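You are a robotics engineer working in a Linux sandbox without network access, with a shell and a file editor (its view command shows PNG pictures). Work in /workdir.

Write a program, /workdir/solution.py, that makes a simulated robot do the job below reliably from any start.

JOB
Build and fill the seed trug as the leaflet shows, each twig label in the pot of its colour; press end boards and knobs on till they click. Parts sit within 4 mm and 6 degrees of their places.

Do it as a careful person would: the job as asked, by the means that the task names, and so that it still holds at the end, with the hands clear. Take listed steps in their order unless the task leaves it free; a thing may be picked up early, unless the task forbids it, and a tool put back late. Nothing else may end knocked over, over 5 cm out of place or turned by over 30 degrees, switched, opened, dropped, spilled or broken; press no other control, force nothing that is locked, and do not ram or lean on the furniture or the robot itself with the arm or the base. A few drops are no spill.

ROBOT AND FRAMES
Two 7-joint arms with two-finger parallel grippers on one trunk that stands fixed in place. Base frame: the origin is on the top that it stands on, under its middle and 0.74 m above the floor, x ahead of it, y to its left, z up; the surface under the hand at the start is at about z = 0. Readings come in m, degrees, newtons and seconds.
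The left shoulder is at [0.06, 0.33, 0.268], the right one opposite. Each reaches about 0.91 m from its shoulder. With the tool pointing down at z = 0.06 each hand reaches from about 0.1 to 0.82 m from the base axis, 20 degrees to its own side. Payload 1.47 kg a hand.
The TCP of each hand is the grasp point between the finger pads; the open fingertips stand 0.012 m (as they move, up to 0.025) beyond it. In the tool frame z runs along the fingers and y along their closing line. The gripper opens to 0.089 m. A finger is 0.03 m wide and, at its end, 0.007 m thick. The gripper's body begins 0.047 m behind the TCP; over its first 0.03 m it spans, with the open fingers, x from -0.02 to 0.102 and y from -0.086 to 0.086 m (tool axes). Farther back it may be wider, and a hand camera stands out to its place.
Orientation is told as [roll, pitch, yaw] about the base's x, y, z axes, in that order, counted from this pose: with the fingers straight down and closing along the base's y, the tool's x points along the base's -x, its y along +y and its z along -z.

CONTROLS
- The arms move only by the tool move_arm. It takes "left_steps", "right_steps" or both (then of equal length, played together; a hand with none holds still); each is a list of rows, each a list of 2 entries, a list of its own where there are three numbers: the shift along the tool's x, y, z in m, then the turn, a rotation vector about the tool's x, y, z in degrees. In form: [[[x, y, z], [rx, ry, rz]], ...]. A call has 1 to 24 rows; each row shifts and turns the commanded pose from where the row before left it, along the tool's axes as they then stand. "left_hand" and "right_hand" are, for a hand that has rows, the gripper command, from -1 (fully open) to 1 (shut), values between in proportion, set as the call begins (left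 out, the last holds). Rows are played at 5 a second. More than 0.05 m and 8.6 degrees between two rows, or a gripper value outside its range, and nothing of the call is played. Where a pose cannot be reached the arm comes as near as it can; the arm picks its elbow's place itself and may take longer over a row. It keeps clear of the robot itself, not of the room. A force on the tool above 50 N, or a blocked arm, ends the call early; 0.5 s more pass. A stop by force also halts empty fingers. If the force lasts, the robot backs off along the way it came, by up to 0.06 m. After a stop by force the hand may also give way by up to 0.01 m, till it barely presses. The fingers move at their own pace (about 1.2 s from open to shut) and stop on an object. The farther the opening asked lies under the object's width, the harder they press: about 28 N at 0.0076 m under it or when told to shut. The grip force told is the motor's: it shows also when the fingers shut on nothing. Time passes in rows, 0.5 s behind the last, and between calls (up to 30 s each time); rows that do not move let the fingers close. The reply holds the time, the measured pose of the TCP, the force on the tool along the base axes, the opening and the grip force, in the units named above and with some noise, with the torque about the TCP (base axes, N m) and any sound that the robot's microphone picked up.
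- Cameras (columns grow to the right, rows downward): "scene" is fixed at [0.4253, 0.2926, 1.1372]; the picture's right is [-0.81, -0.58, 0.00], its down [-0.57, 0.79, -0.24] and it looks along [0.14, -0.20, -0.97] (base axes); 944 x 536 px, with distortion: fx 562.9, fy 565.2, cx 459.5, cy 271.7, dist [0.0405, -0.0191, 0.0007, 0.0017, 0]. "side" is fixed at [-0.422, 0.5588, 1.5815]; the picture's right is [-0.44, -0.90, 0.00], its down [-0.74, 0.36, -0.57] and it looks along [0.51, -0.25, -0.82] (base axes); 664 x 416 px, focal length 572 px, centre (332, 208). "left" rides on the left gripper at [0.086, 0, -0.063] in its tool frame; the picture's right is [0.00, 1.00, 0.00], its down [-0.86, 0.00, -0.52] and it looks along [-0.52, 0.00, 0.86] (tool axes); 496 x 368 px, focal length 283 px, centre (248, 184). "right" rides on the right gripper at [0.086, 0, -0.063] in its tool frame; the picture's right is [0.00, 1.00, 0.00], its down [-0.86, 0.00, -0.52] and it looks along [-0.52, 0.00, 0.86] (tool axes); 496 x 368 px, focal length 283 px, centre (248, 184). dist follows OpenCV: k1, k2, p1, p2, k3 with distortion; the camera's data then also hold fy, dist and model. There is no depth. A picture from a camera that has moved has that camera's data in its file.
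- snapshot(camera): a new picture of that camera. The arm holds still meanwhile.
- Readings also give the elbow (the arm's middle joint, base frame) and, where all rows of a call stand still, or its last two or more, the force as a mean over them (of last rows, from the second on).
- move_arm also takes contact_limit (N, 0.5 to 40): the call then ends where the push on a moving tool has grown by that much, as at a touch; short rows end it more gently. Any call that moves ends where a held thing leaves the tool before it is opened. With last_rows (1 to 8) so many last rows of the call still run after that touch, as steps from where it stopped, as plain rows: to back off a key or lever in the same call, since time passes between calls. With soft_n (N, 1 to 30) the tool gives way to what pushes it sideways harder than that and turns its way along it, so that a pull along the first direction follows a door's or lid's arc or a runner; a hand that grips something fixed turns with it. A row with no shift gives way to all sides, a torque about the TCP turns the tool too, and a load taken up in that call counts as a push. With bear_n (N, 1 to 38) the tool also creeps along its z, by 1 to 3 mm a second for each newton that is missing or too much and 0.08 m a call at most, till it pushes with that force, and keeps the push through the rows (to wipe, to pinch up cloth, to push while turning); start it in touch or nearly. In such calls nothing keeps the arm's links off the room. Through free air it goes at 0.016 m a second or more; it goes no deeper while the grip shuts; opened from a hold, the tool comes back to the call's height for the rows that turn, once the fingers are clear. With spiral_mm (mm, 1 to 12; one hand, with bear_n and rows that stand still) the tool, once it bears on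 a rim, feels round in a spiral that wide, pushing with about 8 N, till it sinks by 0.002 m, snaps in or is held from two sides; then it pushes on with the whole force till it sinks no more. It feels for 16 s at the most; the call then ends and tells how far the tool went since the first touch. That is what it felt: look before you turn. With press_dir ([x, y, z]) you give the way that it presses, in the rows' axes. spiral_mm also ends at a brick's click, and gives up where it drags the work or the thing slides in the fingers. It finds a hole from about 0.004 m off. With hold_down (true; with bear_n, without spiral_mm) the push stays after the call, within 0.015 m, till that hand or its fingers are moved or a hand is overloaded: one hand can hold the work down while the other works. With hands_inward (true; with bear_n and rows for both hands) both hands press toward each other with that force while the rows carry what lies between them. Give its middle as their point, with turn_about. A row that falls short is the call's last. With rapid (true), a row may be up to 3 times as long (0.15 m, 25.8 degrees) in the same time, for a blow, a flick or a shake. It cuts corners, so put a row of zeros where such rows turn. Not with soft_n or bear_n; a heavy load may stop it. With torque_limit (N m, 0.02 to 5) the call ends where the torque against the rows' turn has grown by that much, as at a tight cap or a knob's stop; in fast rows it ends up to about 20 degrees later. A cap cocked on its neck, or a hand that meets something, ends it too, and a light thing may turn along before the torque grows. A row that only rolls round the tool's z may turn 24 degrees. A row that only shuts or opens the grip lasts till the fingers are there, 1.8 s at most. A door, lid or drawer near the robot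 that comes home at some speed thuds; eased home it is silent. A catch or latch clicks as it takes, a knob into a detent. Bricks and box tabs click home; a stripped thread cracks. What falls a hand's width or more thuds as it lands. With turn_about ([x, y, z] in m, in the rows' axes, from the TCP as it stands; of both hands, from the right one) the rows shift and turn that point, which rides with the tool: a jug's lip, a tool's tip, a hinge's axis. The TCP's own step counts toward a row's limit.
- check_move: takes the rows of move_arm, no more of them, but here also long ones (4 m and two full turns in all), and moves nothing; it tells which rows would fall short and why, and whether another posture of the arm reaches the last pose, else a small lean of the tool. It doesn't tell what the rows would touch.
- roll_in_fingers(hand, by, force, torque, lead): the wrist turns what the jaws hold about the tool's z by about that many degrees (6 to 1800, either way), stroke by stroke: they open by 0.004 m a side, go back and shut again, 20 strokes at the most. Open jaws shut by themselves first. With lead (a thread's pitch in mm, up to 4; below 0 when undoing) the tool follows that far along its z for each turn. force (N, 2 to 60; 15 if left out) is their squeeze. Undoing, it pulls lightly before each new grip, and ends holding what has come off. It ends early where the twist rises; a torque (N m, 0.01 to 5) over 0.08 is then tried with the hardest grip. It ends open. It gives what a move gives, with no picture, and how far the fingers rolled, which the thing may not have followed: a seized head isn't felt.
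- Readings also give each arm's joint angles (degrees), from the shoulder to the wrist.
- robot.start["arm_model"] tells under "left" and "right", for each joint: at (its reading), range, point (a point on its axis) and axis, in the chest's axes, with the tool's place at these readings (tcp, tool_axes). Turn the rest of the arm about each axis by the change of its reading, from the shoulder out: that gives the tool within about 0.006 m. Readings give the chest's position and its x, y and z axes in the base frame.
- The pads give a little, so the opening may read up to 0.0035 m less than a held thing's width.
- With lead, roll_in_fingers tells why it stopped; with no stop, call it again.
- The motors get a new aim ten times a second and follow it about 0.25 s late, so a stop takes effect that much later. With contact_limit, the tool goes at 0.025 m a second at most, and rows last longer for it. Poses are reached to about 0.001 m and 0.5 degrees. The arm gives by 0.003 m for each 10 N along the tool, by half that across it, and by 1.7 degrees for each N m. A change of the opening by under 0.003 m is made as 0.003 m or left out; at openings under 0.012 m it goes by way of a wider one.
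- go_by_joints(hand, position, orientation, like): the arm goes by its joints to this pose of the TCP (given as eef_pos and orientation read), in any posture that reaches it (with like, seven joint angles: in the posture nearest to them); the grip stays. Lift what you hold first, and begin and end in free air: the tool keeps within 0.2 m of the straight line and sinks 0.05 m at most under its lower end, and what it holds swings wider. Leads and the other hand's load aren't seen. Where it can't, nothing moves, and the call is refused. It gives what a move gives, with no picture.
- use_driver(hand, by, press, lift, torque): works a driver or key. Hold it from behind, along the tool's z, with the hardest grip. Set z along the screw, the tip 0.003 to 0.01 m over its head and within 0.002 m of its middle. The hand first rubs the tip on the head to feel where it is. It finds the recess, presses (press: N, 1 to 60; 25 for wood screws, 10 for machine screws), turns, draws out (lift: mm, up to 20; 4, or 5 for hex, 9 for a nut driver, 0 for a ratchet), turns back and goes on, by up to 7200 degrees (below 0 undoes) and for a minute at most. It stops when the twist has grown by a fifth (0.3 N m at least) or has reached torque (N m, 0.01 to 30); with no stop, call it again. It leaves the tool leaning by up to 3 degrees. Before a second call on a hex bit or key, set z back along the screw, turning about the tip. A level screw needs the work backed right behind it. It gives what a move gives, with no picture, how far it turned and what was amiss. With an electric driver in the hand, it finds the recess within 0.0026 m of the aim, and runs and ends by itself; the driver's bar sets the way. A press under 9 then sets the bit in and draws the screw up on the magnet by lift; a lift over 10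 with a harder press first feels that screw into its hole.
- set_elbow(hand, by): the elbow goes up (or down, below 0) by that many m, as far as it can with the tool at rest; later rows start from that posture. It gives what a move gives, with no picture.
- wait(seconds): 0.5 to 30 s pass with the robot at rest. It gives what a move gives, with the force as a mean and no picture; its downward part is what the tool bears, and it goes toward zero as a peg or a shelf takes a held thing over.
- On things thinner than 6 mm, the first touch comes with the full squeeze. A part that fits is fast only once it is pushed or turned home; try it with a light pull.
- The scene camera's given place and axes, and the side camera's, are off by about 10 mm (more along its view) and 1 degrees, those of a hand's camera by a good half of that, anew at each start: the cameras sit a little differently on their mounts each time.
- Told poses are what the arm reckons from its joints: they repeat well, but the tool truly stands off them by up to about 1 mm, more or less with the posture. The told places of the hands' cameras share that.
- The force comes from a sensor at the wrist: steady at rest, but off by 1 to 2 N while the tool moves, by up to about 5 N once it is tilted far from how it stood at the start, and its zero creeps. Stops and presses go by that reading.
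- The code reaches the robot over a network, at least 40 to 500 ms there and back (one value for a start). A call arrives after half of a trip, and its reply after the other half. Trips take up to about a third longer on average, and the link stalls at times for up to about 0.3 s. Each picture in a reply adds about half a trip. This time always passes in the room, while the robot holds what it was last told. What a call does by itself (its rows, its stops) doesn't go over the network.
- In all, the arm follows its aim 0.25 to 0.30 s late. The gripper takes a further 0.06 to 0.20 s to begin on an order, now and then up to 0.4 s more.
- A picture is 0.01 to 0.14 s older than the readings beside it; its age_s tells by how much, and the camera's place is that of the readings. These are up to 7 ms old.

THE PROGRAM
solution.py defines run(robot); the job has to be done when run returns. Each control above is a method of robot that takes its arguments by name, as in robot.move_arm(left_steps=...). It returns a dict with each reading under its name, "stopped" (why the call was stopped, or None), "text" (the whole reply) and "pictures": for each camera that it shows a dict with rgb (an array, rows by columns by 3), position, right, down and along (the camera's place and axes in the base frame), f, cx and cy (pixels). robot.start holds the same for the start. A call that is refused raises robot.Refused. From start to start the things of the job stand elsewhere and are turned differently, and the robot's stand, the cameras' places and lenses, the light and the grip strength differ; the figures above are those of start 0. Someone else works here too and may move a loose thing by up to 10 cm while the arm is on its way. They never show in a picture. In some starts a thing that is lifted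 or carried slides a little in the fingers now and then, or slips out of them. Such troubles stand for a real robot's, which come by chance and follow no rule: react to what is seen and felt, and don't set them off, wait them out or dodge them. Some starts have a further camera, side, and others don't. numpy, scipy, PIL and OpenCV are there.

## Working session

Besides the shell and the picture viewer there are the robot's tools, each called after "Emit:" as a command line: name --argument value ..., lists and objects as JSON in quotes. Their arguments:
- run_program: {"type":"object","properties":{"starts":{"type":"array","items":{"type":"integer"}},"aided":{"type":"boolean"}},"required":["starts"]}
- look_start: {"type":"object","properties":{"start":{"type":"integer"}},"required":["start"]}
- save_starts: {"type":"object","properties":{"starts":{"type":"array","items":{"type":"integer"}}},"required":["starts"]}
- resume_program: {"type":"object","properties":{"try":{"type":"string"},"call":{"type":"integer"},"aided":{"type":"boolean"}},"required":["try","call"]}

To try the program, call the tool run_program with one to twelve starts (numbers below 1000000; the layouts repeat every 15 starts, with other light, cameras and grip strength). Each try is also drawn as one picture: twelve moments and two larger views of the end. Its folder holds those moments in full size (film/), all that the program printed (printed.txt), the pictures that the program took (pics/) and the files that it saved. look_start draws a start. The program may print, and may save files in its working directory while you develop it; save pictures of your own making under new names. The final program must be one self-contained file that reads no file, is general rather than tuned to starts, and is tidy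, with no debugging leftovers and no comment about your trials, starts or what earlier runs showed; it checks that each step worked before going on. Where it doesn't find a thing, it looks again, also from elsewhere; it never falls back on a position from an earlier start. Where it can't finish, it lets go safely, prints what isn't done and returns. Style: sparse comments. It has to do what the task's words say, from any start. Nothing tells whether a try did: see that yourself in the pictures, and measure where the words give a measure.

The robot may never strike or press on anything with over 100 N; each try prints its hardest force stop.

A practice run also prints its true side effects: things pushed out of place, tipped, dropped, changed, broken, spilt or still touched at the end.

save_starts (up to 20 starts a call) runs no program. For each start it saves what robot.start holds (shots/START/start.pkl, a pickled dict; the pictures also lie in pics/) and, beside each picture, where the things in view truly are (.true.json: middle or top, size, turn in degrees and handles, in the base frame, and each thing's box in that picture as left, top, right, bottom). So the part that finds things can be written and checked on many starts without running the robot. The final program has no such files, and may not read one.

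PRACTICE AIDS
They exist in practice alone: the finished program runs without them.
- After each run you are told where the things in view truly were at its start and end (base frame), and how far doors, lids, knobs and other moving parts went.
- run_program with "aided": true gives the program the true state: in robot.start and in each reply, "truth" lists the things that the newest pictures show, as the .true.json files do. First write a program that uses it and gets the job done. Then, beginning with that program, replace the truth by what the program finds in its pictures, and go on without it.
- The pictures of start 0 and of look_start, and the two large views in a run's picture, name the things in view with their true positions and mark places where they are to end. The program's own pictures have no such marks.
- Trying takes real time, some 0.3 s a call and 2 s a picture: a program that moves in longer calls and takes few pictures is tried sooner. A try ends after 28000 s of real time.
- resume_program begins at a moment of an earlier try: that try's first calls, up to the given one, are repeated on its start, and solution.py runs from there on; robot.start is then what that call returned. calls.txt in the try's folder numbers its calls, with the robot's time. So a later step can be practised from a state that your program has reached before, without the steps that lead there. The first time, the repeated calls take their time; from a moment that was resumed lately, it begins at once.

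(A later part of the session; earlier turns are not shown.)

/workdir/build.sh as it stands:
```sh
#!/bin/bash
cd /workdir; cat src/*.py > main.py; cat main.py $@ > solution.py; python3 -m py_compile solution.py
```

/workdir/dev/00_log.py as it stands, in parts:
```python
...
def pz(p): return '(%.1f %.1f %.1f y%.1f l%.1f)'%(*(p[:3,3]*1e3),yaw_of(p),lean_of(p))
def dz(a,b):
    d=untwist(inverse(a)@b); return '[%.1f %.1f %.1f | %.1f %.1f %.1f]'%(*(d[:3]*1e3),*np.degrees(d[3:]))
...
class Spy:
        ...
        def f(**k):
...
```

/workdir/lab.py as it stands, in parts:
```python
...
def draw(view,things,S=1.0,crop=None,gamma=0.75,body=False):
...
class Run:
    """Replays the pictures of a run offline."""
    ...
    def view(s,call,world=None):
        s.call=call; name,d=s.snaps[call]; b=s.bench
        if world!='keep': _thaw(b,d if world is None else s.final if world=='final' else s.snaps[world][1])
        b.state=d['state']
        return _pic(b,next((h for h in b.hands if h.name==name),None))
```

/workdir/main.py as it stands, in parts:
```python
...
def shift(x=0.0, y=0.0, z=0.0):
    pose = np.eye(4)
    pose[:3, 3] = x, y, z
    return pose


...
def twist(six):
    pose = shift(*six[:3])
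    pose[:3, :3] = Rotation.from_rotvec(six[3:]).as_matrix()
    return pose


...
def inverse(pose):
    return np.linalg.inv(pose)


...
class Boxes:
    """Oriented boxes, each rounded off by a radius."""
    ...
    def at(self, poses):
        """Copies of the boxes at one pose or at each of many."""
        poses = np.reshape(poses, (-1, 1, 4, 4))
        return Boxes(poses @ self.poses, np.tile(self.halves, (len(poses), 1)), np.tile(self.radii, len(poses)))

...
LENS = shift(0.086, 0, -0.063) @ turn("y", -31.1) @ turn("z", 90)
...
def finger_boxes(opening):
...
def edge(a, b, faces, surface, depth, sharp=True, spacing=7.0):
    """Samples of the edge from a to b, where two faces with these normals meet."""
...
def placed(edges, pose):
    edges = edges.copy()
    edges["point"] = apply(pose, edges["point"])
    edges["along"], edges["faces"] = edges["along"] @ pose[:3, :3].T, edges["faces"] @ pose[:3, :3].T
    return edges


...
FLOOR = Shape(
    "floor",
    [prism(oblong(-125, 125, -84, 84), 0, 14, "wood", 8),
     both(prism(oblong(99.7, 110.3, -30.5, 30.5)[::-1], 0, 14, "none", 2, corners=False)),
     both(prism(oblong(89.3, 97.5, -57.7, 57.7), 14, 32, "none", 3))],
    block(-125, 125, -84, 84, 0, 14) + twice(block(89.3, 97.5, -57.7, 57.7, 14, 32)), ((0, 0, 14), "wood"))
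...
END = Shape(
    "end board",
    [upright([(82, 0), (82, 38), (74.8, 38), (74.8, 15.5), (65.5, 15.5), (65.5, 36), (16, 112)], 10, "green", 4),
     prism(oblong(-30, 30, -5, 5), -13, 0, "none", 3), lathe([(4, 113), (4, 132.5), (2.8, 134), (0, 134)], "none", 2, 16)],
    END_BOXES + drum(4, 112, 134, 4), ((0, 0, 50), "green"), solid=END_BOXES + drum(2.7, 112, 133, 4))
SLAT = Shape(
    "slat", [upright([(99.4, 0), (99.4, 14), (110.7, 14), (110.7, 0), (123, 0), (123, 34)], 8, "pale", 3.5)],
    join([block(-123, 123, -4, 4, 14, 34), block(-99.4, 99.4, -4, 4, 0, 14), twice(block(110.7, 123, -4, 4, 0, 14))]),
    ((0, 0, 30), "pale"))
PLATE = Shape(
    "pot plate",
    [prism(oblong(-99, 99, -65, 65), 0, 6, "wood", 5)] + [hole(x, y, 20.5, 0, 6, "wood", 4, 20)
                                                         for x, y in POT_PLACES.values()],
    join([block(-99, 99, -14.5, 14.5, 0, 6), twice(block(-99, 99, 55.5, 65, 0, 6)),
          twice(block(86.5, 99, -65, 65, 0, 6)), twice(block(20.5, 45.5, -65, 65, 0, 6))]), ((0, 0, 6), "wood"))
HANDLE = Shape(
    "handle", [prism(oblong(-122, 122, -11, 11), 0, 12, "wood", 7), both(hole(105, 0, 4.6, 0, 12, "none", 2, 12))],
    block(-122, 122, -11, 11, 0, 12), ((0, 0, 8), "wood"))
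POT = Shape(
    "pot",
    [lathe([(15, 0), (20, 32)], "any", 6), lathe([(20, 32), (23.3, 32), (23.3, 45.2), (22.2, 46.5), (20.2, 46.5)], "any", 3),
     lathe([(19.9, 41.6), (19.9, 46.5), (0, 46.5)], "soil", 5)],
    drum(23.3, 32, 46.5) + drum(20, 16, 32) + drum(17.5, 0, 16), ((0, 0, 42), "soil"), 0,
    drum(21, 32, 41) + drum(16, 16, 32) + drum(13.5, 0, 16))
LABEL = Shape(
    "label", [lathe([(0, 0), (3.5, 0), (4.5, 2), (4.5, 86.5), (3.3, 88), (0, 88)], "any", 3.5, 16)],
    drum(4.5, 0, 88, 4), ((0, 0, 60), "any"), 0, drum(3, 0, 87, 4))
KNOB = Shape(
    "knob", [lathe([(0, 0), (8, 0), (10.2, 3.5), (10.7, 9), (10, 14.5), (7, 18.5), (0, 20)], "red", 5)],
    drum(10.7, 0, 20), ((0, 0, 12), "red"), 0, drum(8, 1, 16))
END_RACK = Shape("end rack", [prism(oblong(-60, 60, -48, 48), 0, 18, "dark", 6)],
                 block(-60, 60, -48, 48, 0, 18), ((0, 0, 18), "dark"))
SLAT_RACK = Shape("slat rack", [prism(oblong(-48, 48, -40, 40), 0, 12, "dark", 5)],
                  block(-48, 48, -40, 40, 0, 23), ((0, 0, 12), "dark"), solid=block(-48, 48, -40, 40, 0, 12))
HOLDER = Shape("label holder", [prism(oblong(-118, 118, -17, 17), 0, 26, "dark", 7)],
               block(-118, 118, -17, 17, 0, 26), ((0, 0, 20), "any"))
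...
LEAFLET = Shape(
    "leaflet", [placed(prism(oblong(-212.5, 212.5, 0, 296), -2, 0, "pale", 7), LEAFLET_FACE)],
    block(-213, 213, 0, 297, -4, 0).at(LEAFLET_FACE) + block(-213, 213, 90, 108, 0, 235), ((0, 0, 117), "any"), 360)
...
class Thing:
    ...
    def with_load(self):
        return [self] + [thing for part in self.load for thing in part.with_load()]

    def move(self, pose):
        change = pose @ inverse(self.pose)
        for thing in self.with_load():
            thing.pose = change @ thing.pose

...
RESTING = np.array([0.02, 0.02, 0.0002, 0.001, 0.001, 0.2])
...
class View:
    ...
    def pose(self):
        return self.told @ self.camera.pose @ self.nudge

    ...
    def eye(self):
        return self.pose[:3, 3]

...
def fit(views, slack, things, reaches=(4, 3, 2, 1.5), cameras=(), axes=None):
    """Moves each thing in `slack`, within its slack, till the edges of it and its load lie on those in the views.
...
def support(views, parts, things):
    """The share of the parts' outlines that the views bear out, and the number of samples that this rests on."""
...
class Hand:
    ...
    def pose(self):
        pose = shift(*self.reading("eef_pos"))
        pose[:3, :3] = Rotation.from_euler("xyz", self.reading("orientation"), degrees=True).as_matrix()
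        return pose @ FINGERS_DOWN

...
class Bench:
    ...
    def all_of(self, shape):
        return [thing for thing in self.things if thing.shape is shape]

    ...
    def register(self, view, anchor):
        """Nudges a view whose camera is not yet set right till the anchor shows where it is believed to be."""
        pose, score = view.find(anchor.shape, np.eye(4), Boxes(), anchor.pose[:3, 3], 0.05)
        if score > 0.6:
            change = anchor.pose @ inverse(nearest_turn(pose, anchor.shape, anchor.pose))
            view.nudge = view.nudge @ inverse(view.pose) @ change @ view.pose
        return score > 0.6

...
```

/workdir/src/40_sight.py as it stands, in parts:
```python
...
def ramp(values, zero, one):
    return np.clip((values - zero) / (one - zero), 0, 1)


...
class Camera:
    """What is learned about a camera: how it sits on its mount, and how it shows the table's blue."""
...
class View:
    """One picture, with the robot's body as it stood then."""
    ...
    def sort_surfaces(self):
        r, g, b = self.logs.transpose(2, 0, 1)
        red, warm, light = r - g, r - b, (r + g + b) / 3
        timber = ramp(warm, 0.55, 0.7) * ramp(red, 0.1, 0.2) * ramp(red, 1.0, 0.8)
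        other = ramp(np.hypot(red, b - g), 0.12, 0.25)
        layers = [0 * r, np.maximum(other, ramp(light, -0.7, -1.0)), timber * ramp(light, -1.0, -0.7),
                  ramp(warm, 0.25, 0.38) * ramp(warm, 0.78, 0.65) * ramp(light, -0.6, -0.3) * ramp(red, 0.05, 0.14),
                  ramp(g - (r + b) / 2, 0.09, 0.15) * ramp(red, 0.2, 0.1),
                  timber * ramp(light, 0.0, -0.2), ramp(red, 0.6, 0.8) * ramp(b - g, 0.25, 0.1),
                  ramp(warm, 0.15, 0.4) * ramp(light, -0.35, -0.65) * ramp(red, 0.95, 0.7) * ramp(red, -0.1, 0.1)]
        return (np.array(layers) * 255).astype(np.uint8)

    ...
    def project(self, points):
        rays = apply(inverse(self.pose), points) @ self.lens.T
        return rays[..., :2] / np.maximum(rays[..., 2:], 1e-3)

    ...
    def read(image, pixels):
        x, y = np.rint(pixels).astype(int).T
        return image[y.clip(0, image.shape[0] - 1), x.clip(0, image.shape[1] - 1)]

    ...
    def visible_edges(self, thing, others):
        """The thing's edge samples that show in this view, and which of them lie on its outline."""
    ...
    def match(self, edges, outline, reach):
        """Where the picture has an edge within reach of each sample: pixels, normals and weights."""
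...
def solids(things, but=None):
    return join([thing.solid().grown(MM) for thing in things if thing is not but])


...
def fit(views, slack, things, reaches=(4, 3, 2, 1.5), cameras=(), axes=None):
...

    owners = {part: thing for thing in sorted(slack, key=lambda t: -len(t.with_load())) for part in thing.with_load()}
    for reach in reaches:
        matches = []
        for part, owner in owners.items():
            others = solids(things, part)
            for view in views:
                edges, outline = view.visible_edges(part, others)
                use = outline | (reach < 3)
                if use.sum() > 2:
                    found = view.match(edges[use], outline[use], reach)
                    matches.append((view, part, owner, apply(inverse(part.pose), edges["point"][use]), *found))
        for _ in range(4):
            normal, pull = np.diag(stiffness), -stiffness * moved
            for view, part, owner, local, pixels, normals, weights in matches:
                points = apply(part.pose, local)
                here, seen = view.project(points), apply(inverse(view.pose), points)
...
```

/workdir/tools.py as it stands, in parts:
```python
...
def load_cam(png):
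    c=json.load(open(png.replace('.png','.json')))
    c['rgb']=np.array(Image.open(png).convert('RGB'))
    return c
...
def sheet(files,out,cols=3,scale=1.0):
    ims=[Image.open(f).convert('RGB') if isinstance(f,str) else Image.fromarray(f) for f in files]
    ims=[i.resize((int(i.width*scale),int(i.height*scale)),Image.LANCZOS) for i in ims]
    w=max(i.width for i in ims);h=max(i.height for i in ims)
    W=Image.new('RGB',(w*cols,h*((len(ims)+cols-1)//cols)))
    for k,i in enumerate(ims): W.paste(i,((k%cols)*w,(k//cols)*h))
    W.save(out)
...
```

View /workdir/v/a.png

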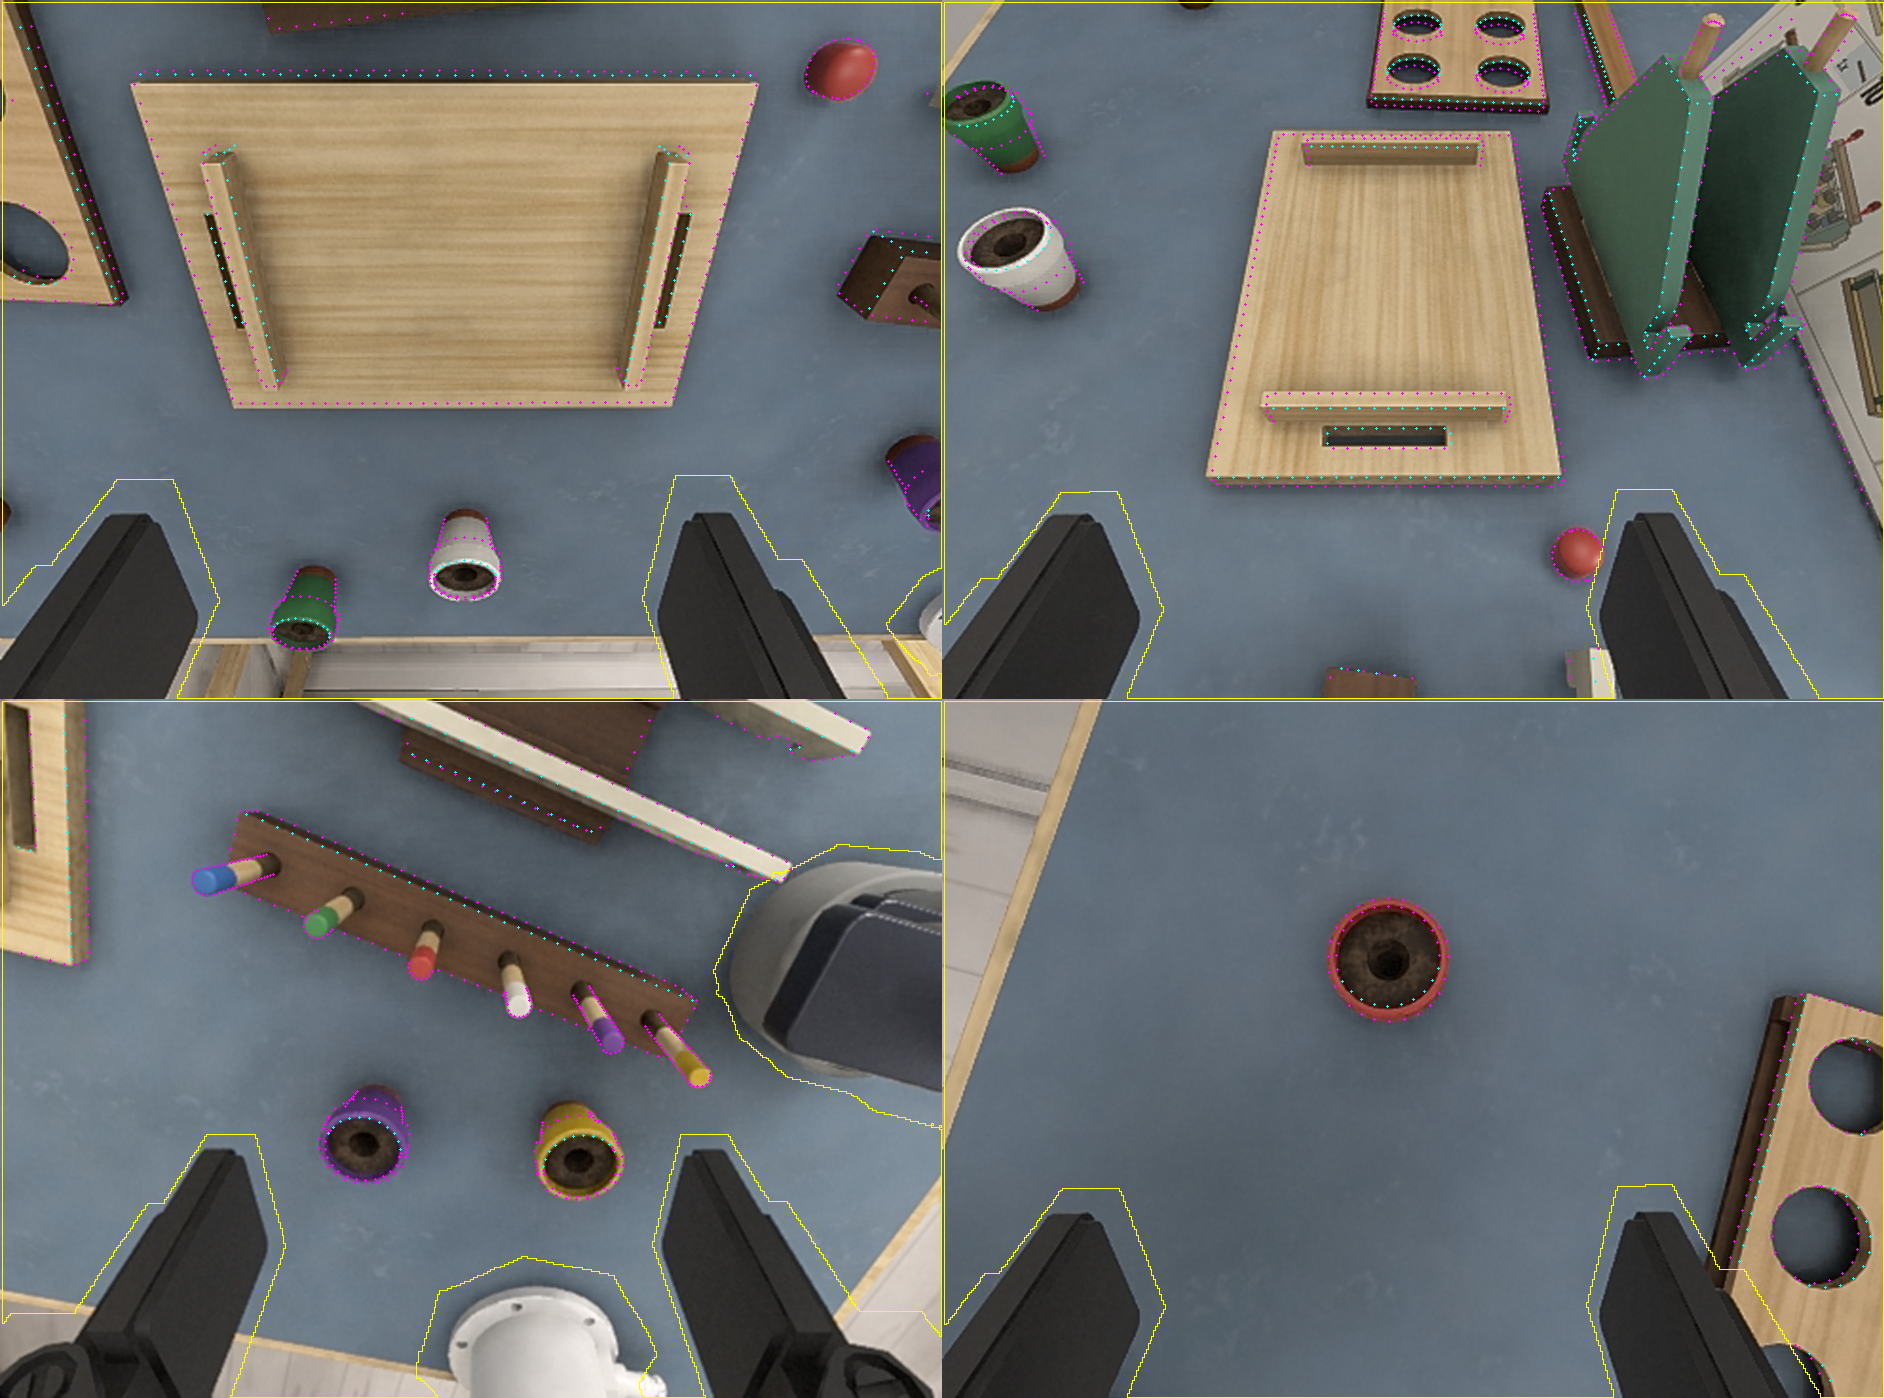

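```bash
cd /workdir && cat > t_cal.py <<'E'
from lab import *
r=Run(sys.argv[1]);b=r.bench
cs=r.calls[1:7]
r.view(r.calls[7]);W=[r.view(c,'keep') for c in cs]
fl=b.all_of(FLOOR)[0]
for h in b.hands: h.camera.pose=np.eye(4)
print([b.register(v,fl) for v in W])
for k in range(2):
    fit(W,{fl:RESTING*2},[fl],(6,4,3,2,1.5),[h.camera for h in b.hands])
    print(pz(fl.pose),[dz(np.eye(4),h.camera.pose) for h in b.hands]);print([dz(np.eye(4),v.nudge) for v in W]);print([support([v],[fl],[fl]) for v in W])
ims=[draw(v,[fl],1.9) for v in W[:4]];sheet(ims,'v/a.png',2)
for t in b.things:
    if t.carrier or t.shape is LEAFLET: continue
    p0=t.pose;o=[]
    for v in W:
        v.nudge=np.eye(4)
        s,n=support([v],t.with_load(),b.things)
        if n<12: o.append('-');continue
        fit([v],{t:RESTING},b.things,(6,4,2.5,1.5));s,n=support([v],t.with_load(),b.things);o.append('%.1f,%.1f(%.2f/%d)'%(*t.pose[:2,3]*1e3,s,n));t.move(p0)
    print(t,*o)
E
python3 t_cal.py 009
```

```text
[np.True_, np.True_, np.True_, np.True_, np.True_, np.True_]
(509.2 20.9 0.1 y179.8 l0.1) ['[8.3 -2.4 8.3 | 0.5 -0.0 0.1]', '[1.1 2.9 -7.7 | 0.2 -0.1 -0.1]']
['[-0.3 0.2 0.7 | -0.0 -0.0 -0.0]', '[0.1 -0.8 -0.8 | 0.1 0.0 -0.0]', '[0.2 0.5 0.0 | -0.0 0.0 0.0]', '[0.5 -0.4 -0.4 | 0.1 0.1 0.0]', '[0.0 0.7 0.4 | -0.1 0.0 -0.0]', '[-0.6 -0.3 0.0 | 0.0 -0.1 -0.0]']
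[(np.float64(0.8225806451612904), 124), (np.float64(0.7741935483870968), 124), (np.float64(0.6290322580645161), 124), (np.float64(1.0), 120), (np.float64(0.9193548387096774), 124), (np.float64(0.9838709677419355), 124)]
(509.2 20.5 0.2 y179.8 l0.1) ['[8.4 -4.9 10.4 | 0.0 0.1 0.2]', '[1.2 2.7 -7.9 | 0.1 -0.1 -0.0]']
['[-0.2 0.1 0.5 | -0.0 -0.0 0.0]', '[0.1 -0.8 -0.3 | 0.1 0.0 -0.0]', '[0.2 0.7 -0.1 | -0.1 0.0 -0.0]', '[0.5 -0.2 -0.3 | 0.0 0.1 0.0]', '[-0.1 0.6 0.2 | -0.0 -0.0 -0.0]', '[-0.5 -0.4 0.1 | 0.0 -0.1 -0.0]']
[(np.float64(1.0), 124), (np.float64(0.8870967741935484), 124), (np.float64(0.9919354838709677), 124), (np.float64(1.0), 120), (np.float64(0.9112903225806451), 124), (np.float64(0.9838709677419355), 124)]
floor 509.6,21.0(1.00/124) 509.3,21.6(0.87/124) 510.1,20.8(0.99/124) 508.4,20.1(1.00/120) 509.1,19.6(0.90/124) 508.7,19.6(0.98/124)
pot plate 772.9,-35.0(0.97/107) 772.8,-33.8(1.00/38) 773.8,-34.9(0.97/134) 771.1,-35.7(0.95/96) 772.0,-36.3(0.98/59) 771.7,-36.1(0.94/138)
end rack 519.1,-134.4(0.96/157) - 519.9,-134.3(0.96/147) 517.8,-135.2(0.95/164) 518.3,-134.9(1.00/16) 518.7,-135.5(0.96/146)
slat rack 185.7,-70.5(0.92/53) - - 185.0,-71.4(0.94/54) - -
handle 778.9,-159.5(0.48/63) - 779.9,-158.6(0.42/33) 779.9,-158.7(0.45/22) - 779.9,-159.3(0.42/36)
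label holder - 186.7,40.1(1.00/22) - 186.5,37.9(0.94/18) 187.2,38.4(1.00/27) 187.0,38.2(1.00/14)
pot - 621.8,289.0(0.68/65) 623.0,288.9(0.72/46) - 621.0,285.4(0.64/64) 620.5,286.1(0.67/63)
pot - 215.3,157.0(0.70/20) - - 219.6,150.6(0.61/28) -
pot - - - - - -
pot - - - - 832.7,198.5(0.64/14) -
pot - 504.1,225.1(0.79/63) 505.9,224.6(0.67/64) - 503.9,222.4(0.68/65) 503.7,222.1(0.68/65)
pot 230.8,-208.9(0.71/34) - - 228.4,-211.4(0.67/9) - -
knob 350.1,-65.3(0.90/40) 350.3,-65.2(0.78/32) 350.6,-66.0(0.93/29) 349.9,-66.2(0.81/32) 350.3,-67.6(0.78/32) 349.1,-66.6(0.83/23)
knob 144.2,-208.2(1.00/14) - - - - -
```

```bash
cd /workdir && python3 - <<'E'
p='/workdir/src/40_sight.py';s=open(p).read()
s=s.replace("timber * ramp(light, -1.0, -0.7),","timber,").replace("ramp(light, -0.6, -0.3) * ramp(red, 0.05, 0.14)","ramp(light, -1.0, -0.7) * ramp(red, 0.05, 0.14)")
s=s.replace("use = outline | (reach < 3)","use = outline | (reach < 5)")
open(p,'w').write(s)
E
./build.sh; cat >> lab.py <<'E'
def residuals(pairs,things,round_=False,reach=2.5):
    """pairs: (view,thing). Prints the median outward miss (mm) of each edge."""
    G={}
    for v,t in pairs:
        e,o=v.visible_edges(t,solids(things,t))
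        if not len(e): continue
        px,n,w=v.match(e,o,reach); d=np.linalg.norm(e['point']-v.eye,axis=1)
        m=((px-v.project(e['point']))*n).sum(1)*d/v.lens[0,0]*1e3; l=placed(e,inverse(t.pose))
        for q,al,f,oo,mm,ww,dd in zip(l['point']*1e3,l['along'],l['faces'],o,m,w,d):
            if ww<.3 or dd>.33: continue
            if round_: key=('ring' if abs(al[2])<.01 else 'side',round(q[2],1),round(np.hypot(*q[:2]),1),'out' if oo else 'in')
            else: key=tuple('*' if abs(a)>.1 else str(round(abs(x) if i<2 else x,1)) for i,(x,a) in enumerate(zip(q,al)))+('out' if oo else 'in',)
            G.setdefault(key,[]).append(mm)
    for k in sorted(G):
        if len(G[k])>=10: print(k,len(G[k]),'%.2f ±%.2f'%(np.median(G[k]),1.5*np.median(abs(G[k]-np.median(G[k])))),end=' ; ')
    print()
E
cat > t_shape.py <<'E'
from lab import *
r=Run('009');b=r.bench;r.view(r.calls[-1],'final')
fs=sorted(glob.glob('runs/005_start0/pics/*right.png'))[1:]
cam=Camera();cam.table=b.hands[1].camera.table;cam.pose=twist(np.r_[np.array([1.53,2.79,-7.73])*1e-3,np.radians([.11,-.04,-.09])])
V=[]
for f in fs:
    c=load_cam(f);v=View(c,cam,Boxes());v.body=finger_boxes(.0888).at(v.told@inverse(LENS));V.append(v)
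b.all_of(POT)[-1].move(shift(.229,-.213,0))
slack={t:RESTING for t in b.things if not t.carrier and t.shape is not LEAFLET}
for k in range(2): fit(V,slack,b.things,(5,3,2,1.5),[cam])
print(dz(np.eye(4),cam.pose));print([dz(np.eye(4),v.nudge) for v in V[:6]])
for t in slack: print(t,pz(t.pose),np.round(support(V,t.with_load(),b.things),2))
for sh in (FLOOR,PLATE,HANDLE,END,SLAT,POT,KNOB,LABEL,END_RACK,SLAT_RACK,HOLDER):
    if sh.name in sys.argv[1:] or len(sys.argv)<2:
        print(sh.name);residuals([(v,t) for v in V for t in b.all_of(sh)],b.things,sh.repeat==0)
sheet([draw(V[16],b.things,4,(80,110,320,240)),draw(V[12],b.things,4,(256,110,496,240)),draw(V[14],b.things,2,(0,50,480,310)),draw(V[21],b.things,4,(160,130,400,260))],'v/a.png',2)
E
python3 t_shape.py | sed "s/'//g"
```

```text
[1.7 3.0 -7.9 | 0.1 -0.1 -0.1]
[[-0.1 -0.1 -0.1 | 0.0 -0.0 0.0], [-0.1 -0.2 -0.1 | 0.0 0.0 -0.0], [0.0 -0.0 -0.2 | 0.0 -0.0 -0.0], [-0.0 0.0 -0.1 | -0.0 -0.0 0.0], [-0.2 -0.3 0.1 | 0.0 0.0 -0.0], [0.3 0.0 0.1 | 0.0 0.0 -0.0]]
floor (508.8 20.0 -0.1 y179.8 l0.0) [9.800e-01 1.363e+03]
pot plate (771.8 -35.5 9.1 y176.8 l0.1) [8.40e-01 9.98e+02]
end rack (518.5 -135.0 -0.0 y5.7 l0.1) [9.300e-01 1.587e+03]
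slat rack (185.5 -71.7 0.0 y173.9 l0.0) [  0.89 872.  ]
handle (777.6 -158.5 -0.1 y0.8 l0.0) [  0.98 330.  ]
label holder (186.9 37.4 0.2 y172.9 l0.1) [9.600e-01 1.213e+03]
green pot (620.4 286.7 0.0 y1.4 l0.0) [ 0.79 85.  ]
purple pot (215.4 153.6 0.1 y10.8 l0.0) [  0.65 138.  ]
yellow pot (99.8 133.3 0.1 y-5.0 l0.0) [  0.74 100.  ]
red pot (835.0 201.4 0.0 y-4.6 l0.0) [ 0.7 76. ]
white pot (503.2 222.4 0.3 y4.3 l0.0) [  0.72 345.  ]
blue pot (228.6 -212.9 -0.0 y7.9 l0.0) [  0.5 252. ]
knob (349.8 -66.7 -0.5 y0.6 l0.0) [  0.85 469.  ]
knob (144.4 -211.1 -0.1 y1.2 l0.0) [  0.89 120.  ]
floor
(*, 30.5, 14.0, in) 23 0.01 ±0.18 ; (*, 30.5, 14.0, out) 15 0.09 ±0.07 ; (*, 57.7, 32.0, in) 19 0.24 ±0.45 ; (*, 57.7, 32.0, out) 43 -0.14 ±0.31 ; (*, 84.0, -0.0, out) 79 -0.07 ±0.20 ; (*, 84.0, 0.0, out) 23 -0.24 ±0.27 ; (*, 84.0, 14.0, in) 104 0.12 ±0.12 ; (*, 84.0, 14.0, out) 379 -0.01 ±0.12 ; (110.3, *, 14.0, in) 81 -0.02 ±0.14 ; (110.3, *, 14.0, out) 23 0.04 ±0.14 ; (125.0, *, -0.0, out) 70 -0.32 ±0.18 ; (125.0, *, 0.0, out) 18 -0.33 ±0.16 ; (125.0, *, 14.0, in) 87 0.02 ±0.10 ; (125.0, *, 14.0, out) 227 0.14 ±0.15 ; (89.3, *, 32.0, in) 193 0.20 ±0.16 ; (89.3, *, 32.0, out) 63 0.04 ±0.13 ; (89.3, 57.7, *, in) 12 0.53 ±0.69 ; (89.3, 57.7, *, out) 49 -0.03 ±0.18 ; (97.5, *, 32.0, in) 72 -0.03 ±0.17 ; (97.5, *, 32.0, out) 191 -0.09 ±0.28 ; (97.5, 57.7, *, in) 12 0.18 ±0.74 ; (97.5, 57.7, *, out) 27 -0.59 ±0.54 ; (99.7, *, 14.0, in) 41 0.29 ±0.15 ; (99.7, *, 14.0, out) 18 -0.26 ±0.28 ; 
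pot plate
(*, *, 0.0, out) 94 -0.23 ±0.22 ; (*, *, 6.0, in) 94 -0.11 ±0.17 ; (*, *, 6.0, out) 67 -0.11 ±0.13 ; (*, 65.0, 6.0, out) 113 0.00 ±0.11 ; (99.0, *, 0.0, out) 36 -0.16 ±0.15 ; (99.0, *, 6.0, in) 42 0.09 ±0.13 ; (99.0, *, 6.0, out) 43 -0.05 ±0.14 ; 
handle
(*, *, 12.0, in) 18 -0.09 ±0.12 ; (*, *, 12.0, out) 19 -0.08 ±0.14 ; (*, 11.0, -0.0, out) 68 -0.18 ±0.21 ; (*, 11.0, 0.0, out) 20 -0.20 ±0.23 ; (*, 11.0, 12.0, in) 88 0.01 ±0.09 ; (*, 11.0, 12.0, out) 85 -0.06 ±0.13 ; (122.0, *, 12.0, out) 12 -0.04 ±0.11 ; 
end board
(*, *, 132.5, out) 34 0.44 ±0.36 ; (*, *, 134.0, out) 33 0.60 ±0.61 ; (*, 5.0, *, in) 275 -0.06 ±0.23 ; (*, 5.0, *, out) 320 0.02 ±0.24 ; (*, 5.0, -0.0, in) 45 1.10 ±0.56 ; (*, 5.0, -0.0, out) 61 -0.15 ±0.32 ; (*, 5.0, 112.0, in) 56 -0.04 ±0.25 ; (*, 5.0, 112.0, out) 41 -0.01 ±0.14 ; (*, 5.0, 15.5, in) 51 -0.09 ±0.52 ; (*, 5.0, 15.5, out) 22 -0.12 ±0.17 ; (*, 5.0, 38.0, in) 60 -0.06 ±0.23 ; (*, 5.0, 38.0, out) 54 -0.16 ±0.29 ; (0.0, 4.0, *, out) 30 -0.07 ±0.17 ; (1.5, 3.7, *, out) 10 -0.09 ±0.07 ; (16.0, *, 112.0, in) 27 0.10 ±0.16 ; (2.8, 2.8, *, out) 15 0.29 ±0.24 ; (3.7, 1.5, *, out) 25 0.24 ±0.17 ; (4.0, 0.0, *, out) 29 0.08 ±0.13 ; (65.5, *, 15.5, in) 20 0.42 ±0.33 ; (65.5, *, 36.0, in) 14 0.46 ±0.26 ; (65.5, *, 36.0, out) 24 -0.26 ±0.23 ; (65.5, 5.0, *, in) 36 0.30 ±0.58 ; (65.5, 5.0, *, out) 54 0.17 ±0.52 ; (74.8, *, 15.5, in) 23 0.43 ±0.58 ; (74.8, *, 38.0, in) 36 -1.18 ±0.31 ; (74.8, *, 38.0, out) 21 -1.08 ±0.58 ; (74.8, 5.0, *, in) 58 0.16 ±0.43 ; (74.8, 5.0, *, out) 92 -0.06 ±0.38 ; (82.0, *, -0.0, out) 19 -0.06 ±0.26 ; (82.0, *, 38.0, in) 20 -0.08 ±0.20 ; (82.0, *, 38.0, out) 34 -0.19 ±0.38 ; (82.0, 5.0, *, in) 51 0.14 ±0.36 ; (82.0, 5.0, *, out) 138 -0.19 ±0.19 ; 
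slat
(*, 4.0, -0.0, out) 37 -0.09 ±0.19 ; (*, 4.0, 0.0, out) 93 -0.21 ±0.23 ; (*, 4.0, 14.0, out) 28 -0.16 ±0.13 ; (*, 4.0, 34.0, in) 240 0.01 ±0.11 ; (*, 4.0, 34.0, out) 228 0.00 ±0.12 ; (110.7, *, -0.0, out) 10 -0.93 ±0.49 ; (110.7, 4.0, *, in) 22 0.06 ±0.35 ; (123.0, *, 34.0, out) 24 -0.02 ±0.05 ; (123.0, 4.0, *, in) 11 -0.00 ±0.55 ; (123.0, 4.0, *, out) 77 -0.11 ±0.18 ; (99.4, 4.0, *, out) 21 -0.11 ±0.27 ; 
pot
(ring, np.float64(32.0), np.float64(23.3), out) 55 -1.37 ±0.77 ; (ring, np.float64(45.2), np.float64(23.3), out) 45 -0.04 ±0.11 ; (ring, np.float64(46.5), np.float64(19.9), in) 93 0.14 ±0.17 ; (ring, np.float64(46.5), np.float64(19.9), out) 76 0.13 ±0.31 ; (ring, np.float64(46.5), np.float64(22.2), out) 29 -1.19 ±0.55 ; (side, np.float64(40.2), np.float64(23.3), out) 11 -0.11 ±0.11 ; (side, np.float64(42.8), np.float64(19.9), out) 10 -0.79 ±0.82 ; (side, np.float64(43.6), np.float64(23.3), out) 12 -0.04 ±0.23 ; (side, np.float64(45.3), np.float64(19.9), out) 15 0.03 ±0.24 ; 
knob
(ring, np.float64(-0.0), np.float64(8.0), out) 33 0.33 ±0.46 ; (ring, np.float64(3.5), np.float64(10.2), out) 82 0.21 ±0.60 ; (ring, np.float64(9.0), np.float64(10.7), out) 30 -1.08 ±0.45 ; (ring, np.float64(14.5), np.float64(10.0), out) 94 0.02 ±0.48 ; (ring, np.float64(18.5), np.float64(7.0), out) 26 0.07 ±0.28 ; (side, np.float64(4.9), np.float64(10.3), out) 23 -0.69 ±0.43 ; (side, np.float64(7.6), np.float64(10.6), out) 23 -1.01 ±0.46 ; (side, np.float64(10.4), np.float64(10.5), out) 24 -0.72 ±0.51 ; (side, np.float64(13.1), np.float64(10.2), out) 24 -0.40 ±0.56 ; 
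label
(ring, np.float64(86.5), np.float64(4.5), out) 119 0.12 ±0.18 ; (ring, np.float64(88.0), np.float64(3.3), out) 39 0.10 ±0.24 ; (side, np.float64(23.1), np.float64(4.5), out) 34 0.41 ±0.62 ; (side, np.float64(27.0), np.float64(4.5), out) 35 0.06 ±0.29 ; (side, np.float64(30.8), np.float64(4.5), out) 35 0.13 ±0.23 ; (side, np.float64(34.6), np.float64(4.5), out) 36 0.14 ±0.20 ; (side, np.float64(38.5), np.float64(4.5), out) 35 -0.04 ±0.35 ; (side, np.float64(42.3), np.float64(4.5), out) 35 -0.04 ±0.62 ; (side, np.float64(46.2), np.float64(4.5), out) 36 -0.24 ±0.32 ; (side, np.float64(50.0), np.float64(4.5), out) 36 -0.09 ±0.22 ; (side, np.float64(53.9), np.float64(4.5), out) 36 -0.12 ±0.19 ; (side, np.float64(57.7), np.float64(4.5), out) 35 -0.12 ±0.18 ; (side, np.float64(61.5), np.float64(4.5), out) 36 -0.10 ±0.27 ; (side, np.float64(65.4), np.float64(4.5), out) 36 -0.06 ±0.16 ; (side, np.float64(69.2), np.float64(4.5), out) 36 -0.03 ±0.33 ; (side, np.float64(73.1), np.float64(4.5), out) 34 0.06 ±0.26 ; (side, np.float64(76.9), np.float64(4.5), out) 33 0.08 ±0.18 ; (side, np.float64(80.7), np.float64(4.5), out) 34 0.12 ±0.21 ; (side, np.float64(84.6), np.float64(4.5), out) 34 0.10 ±0.12 ; 
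end rack
(*, 48.0, 0.0, out) 95 -0.17 ±0.18 ; (*, 48.0, 18.0, in) 109 0.14 ±0.23 ; (*, 48.0, 18.0, out) 68 -0.17 ±0.23 ; (60.0, *, 0.0, out) 58 -0.40 ±0.16 ; (60.0, *, 18.0, in) 48 -0.16 ±0.34 ; (60.0, *, 18.0, out) 38 -0.17 ±0.32 ; (60.0, 48.0, *, in) 13 0.25 ±0.43 ; (60.0, 48.0, *, out) 27 -0.38 ±0.16 ; 
slat rack
(*, 40.0, -0.0, out) 26 0.61 ±0.45 ; (*, 40.0, 0.0, out) 13 -0.34 ±0.34 ; (*, 40.0, 12.0, in) 19 0.07 ±1.85 ; (*, 40.0, 12.0, out) 11 -0.43 ±0.16 ; (48.0, *, 12.0, out) 15 1.90 ±0.27 ; 
label holder
(*, 17.0, 0.0, out) 118 -0.14 ±0.12 ; (*, 17.0, 26.0, in) 115 0.15 ±0.18 ; (*, 17.0, 26.0, out) 112 -0.14 ±0.20 ; (118.0, *, 0.0, out) 15 -0.02 ±0.13 ; (118.0, *, 26.0, in) 14 0.12 ±0.15 ; (118.0, *, 26.0, out) 26 -0.05 ±0.07 ; (118.0, 17.0, *, out) 36 -0.11 ±0.10 ; 
```

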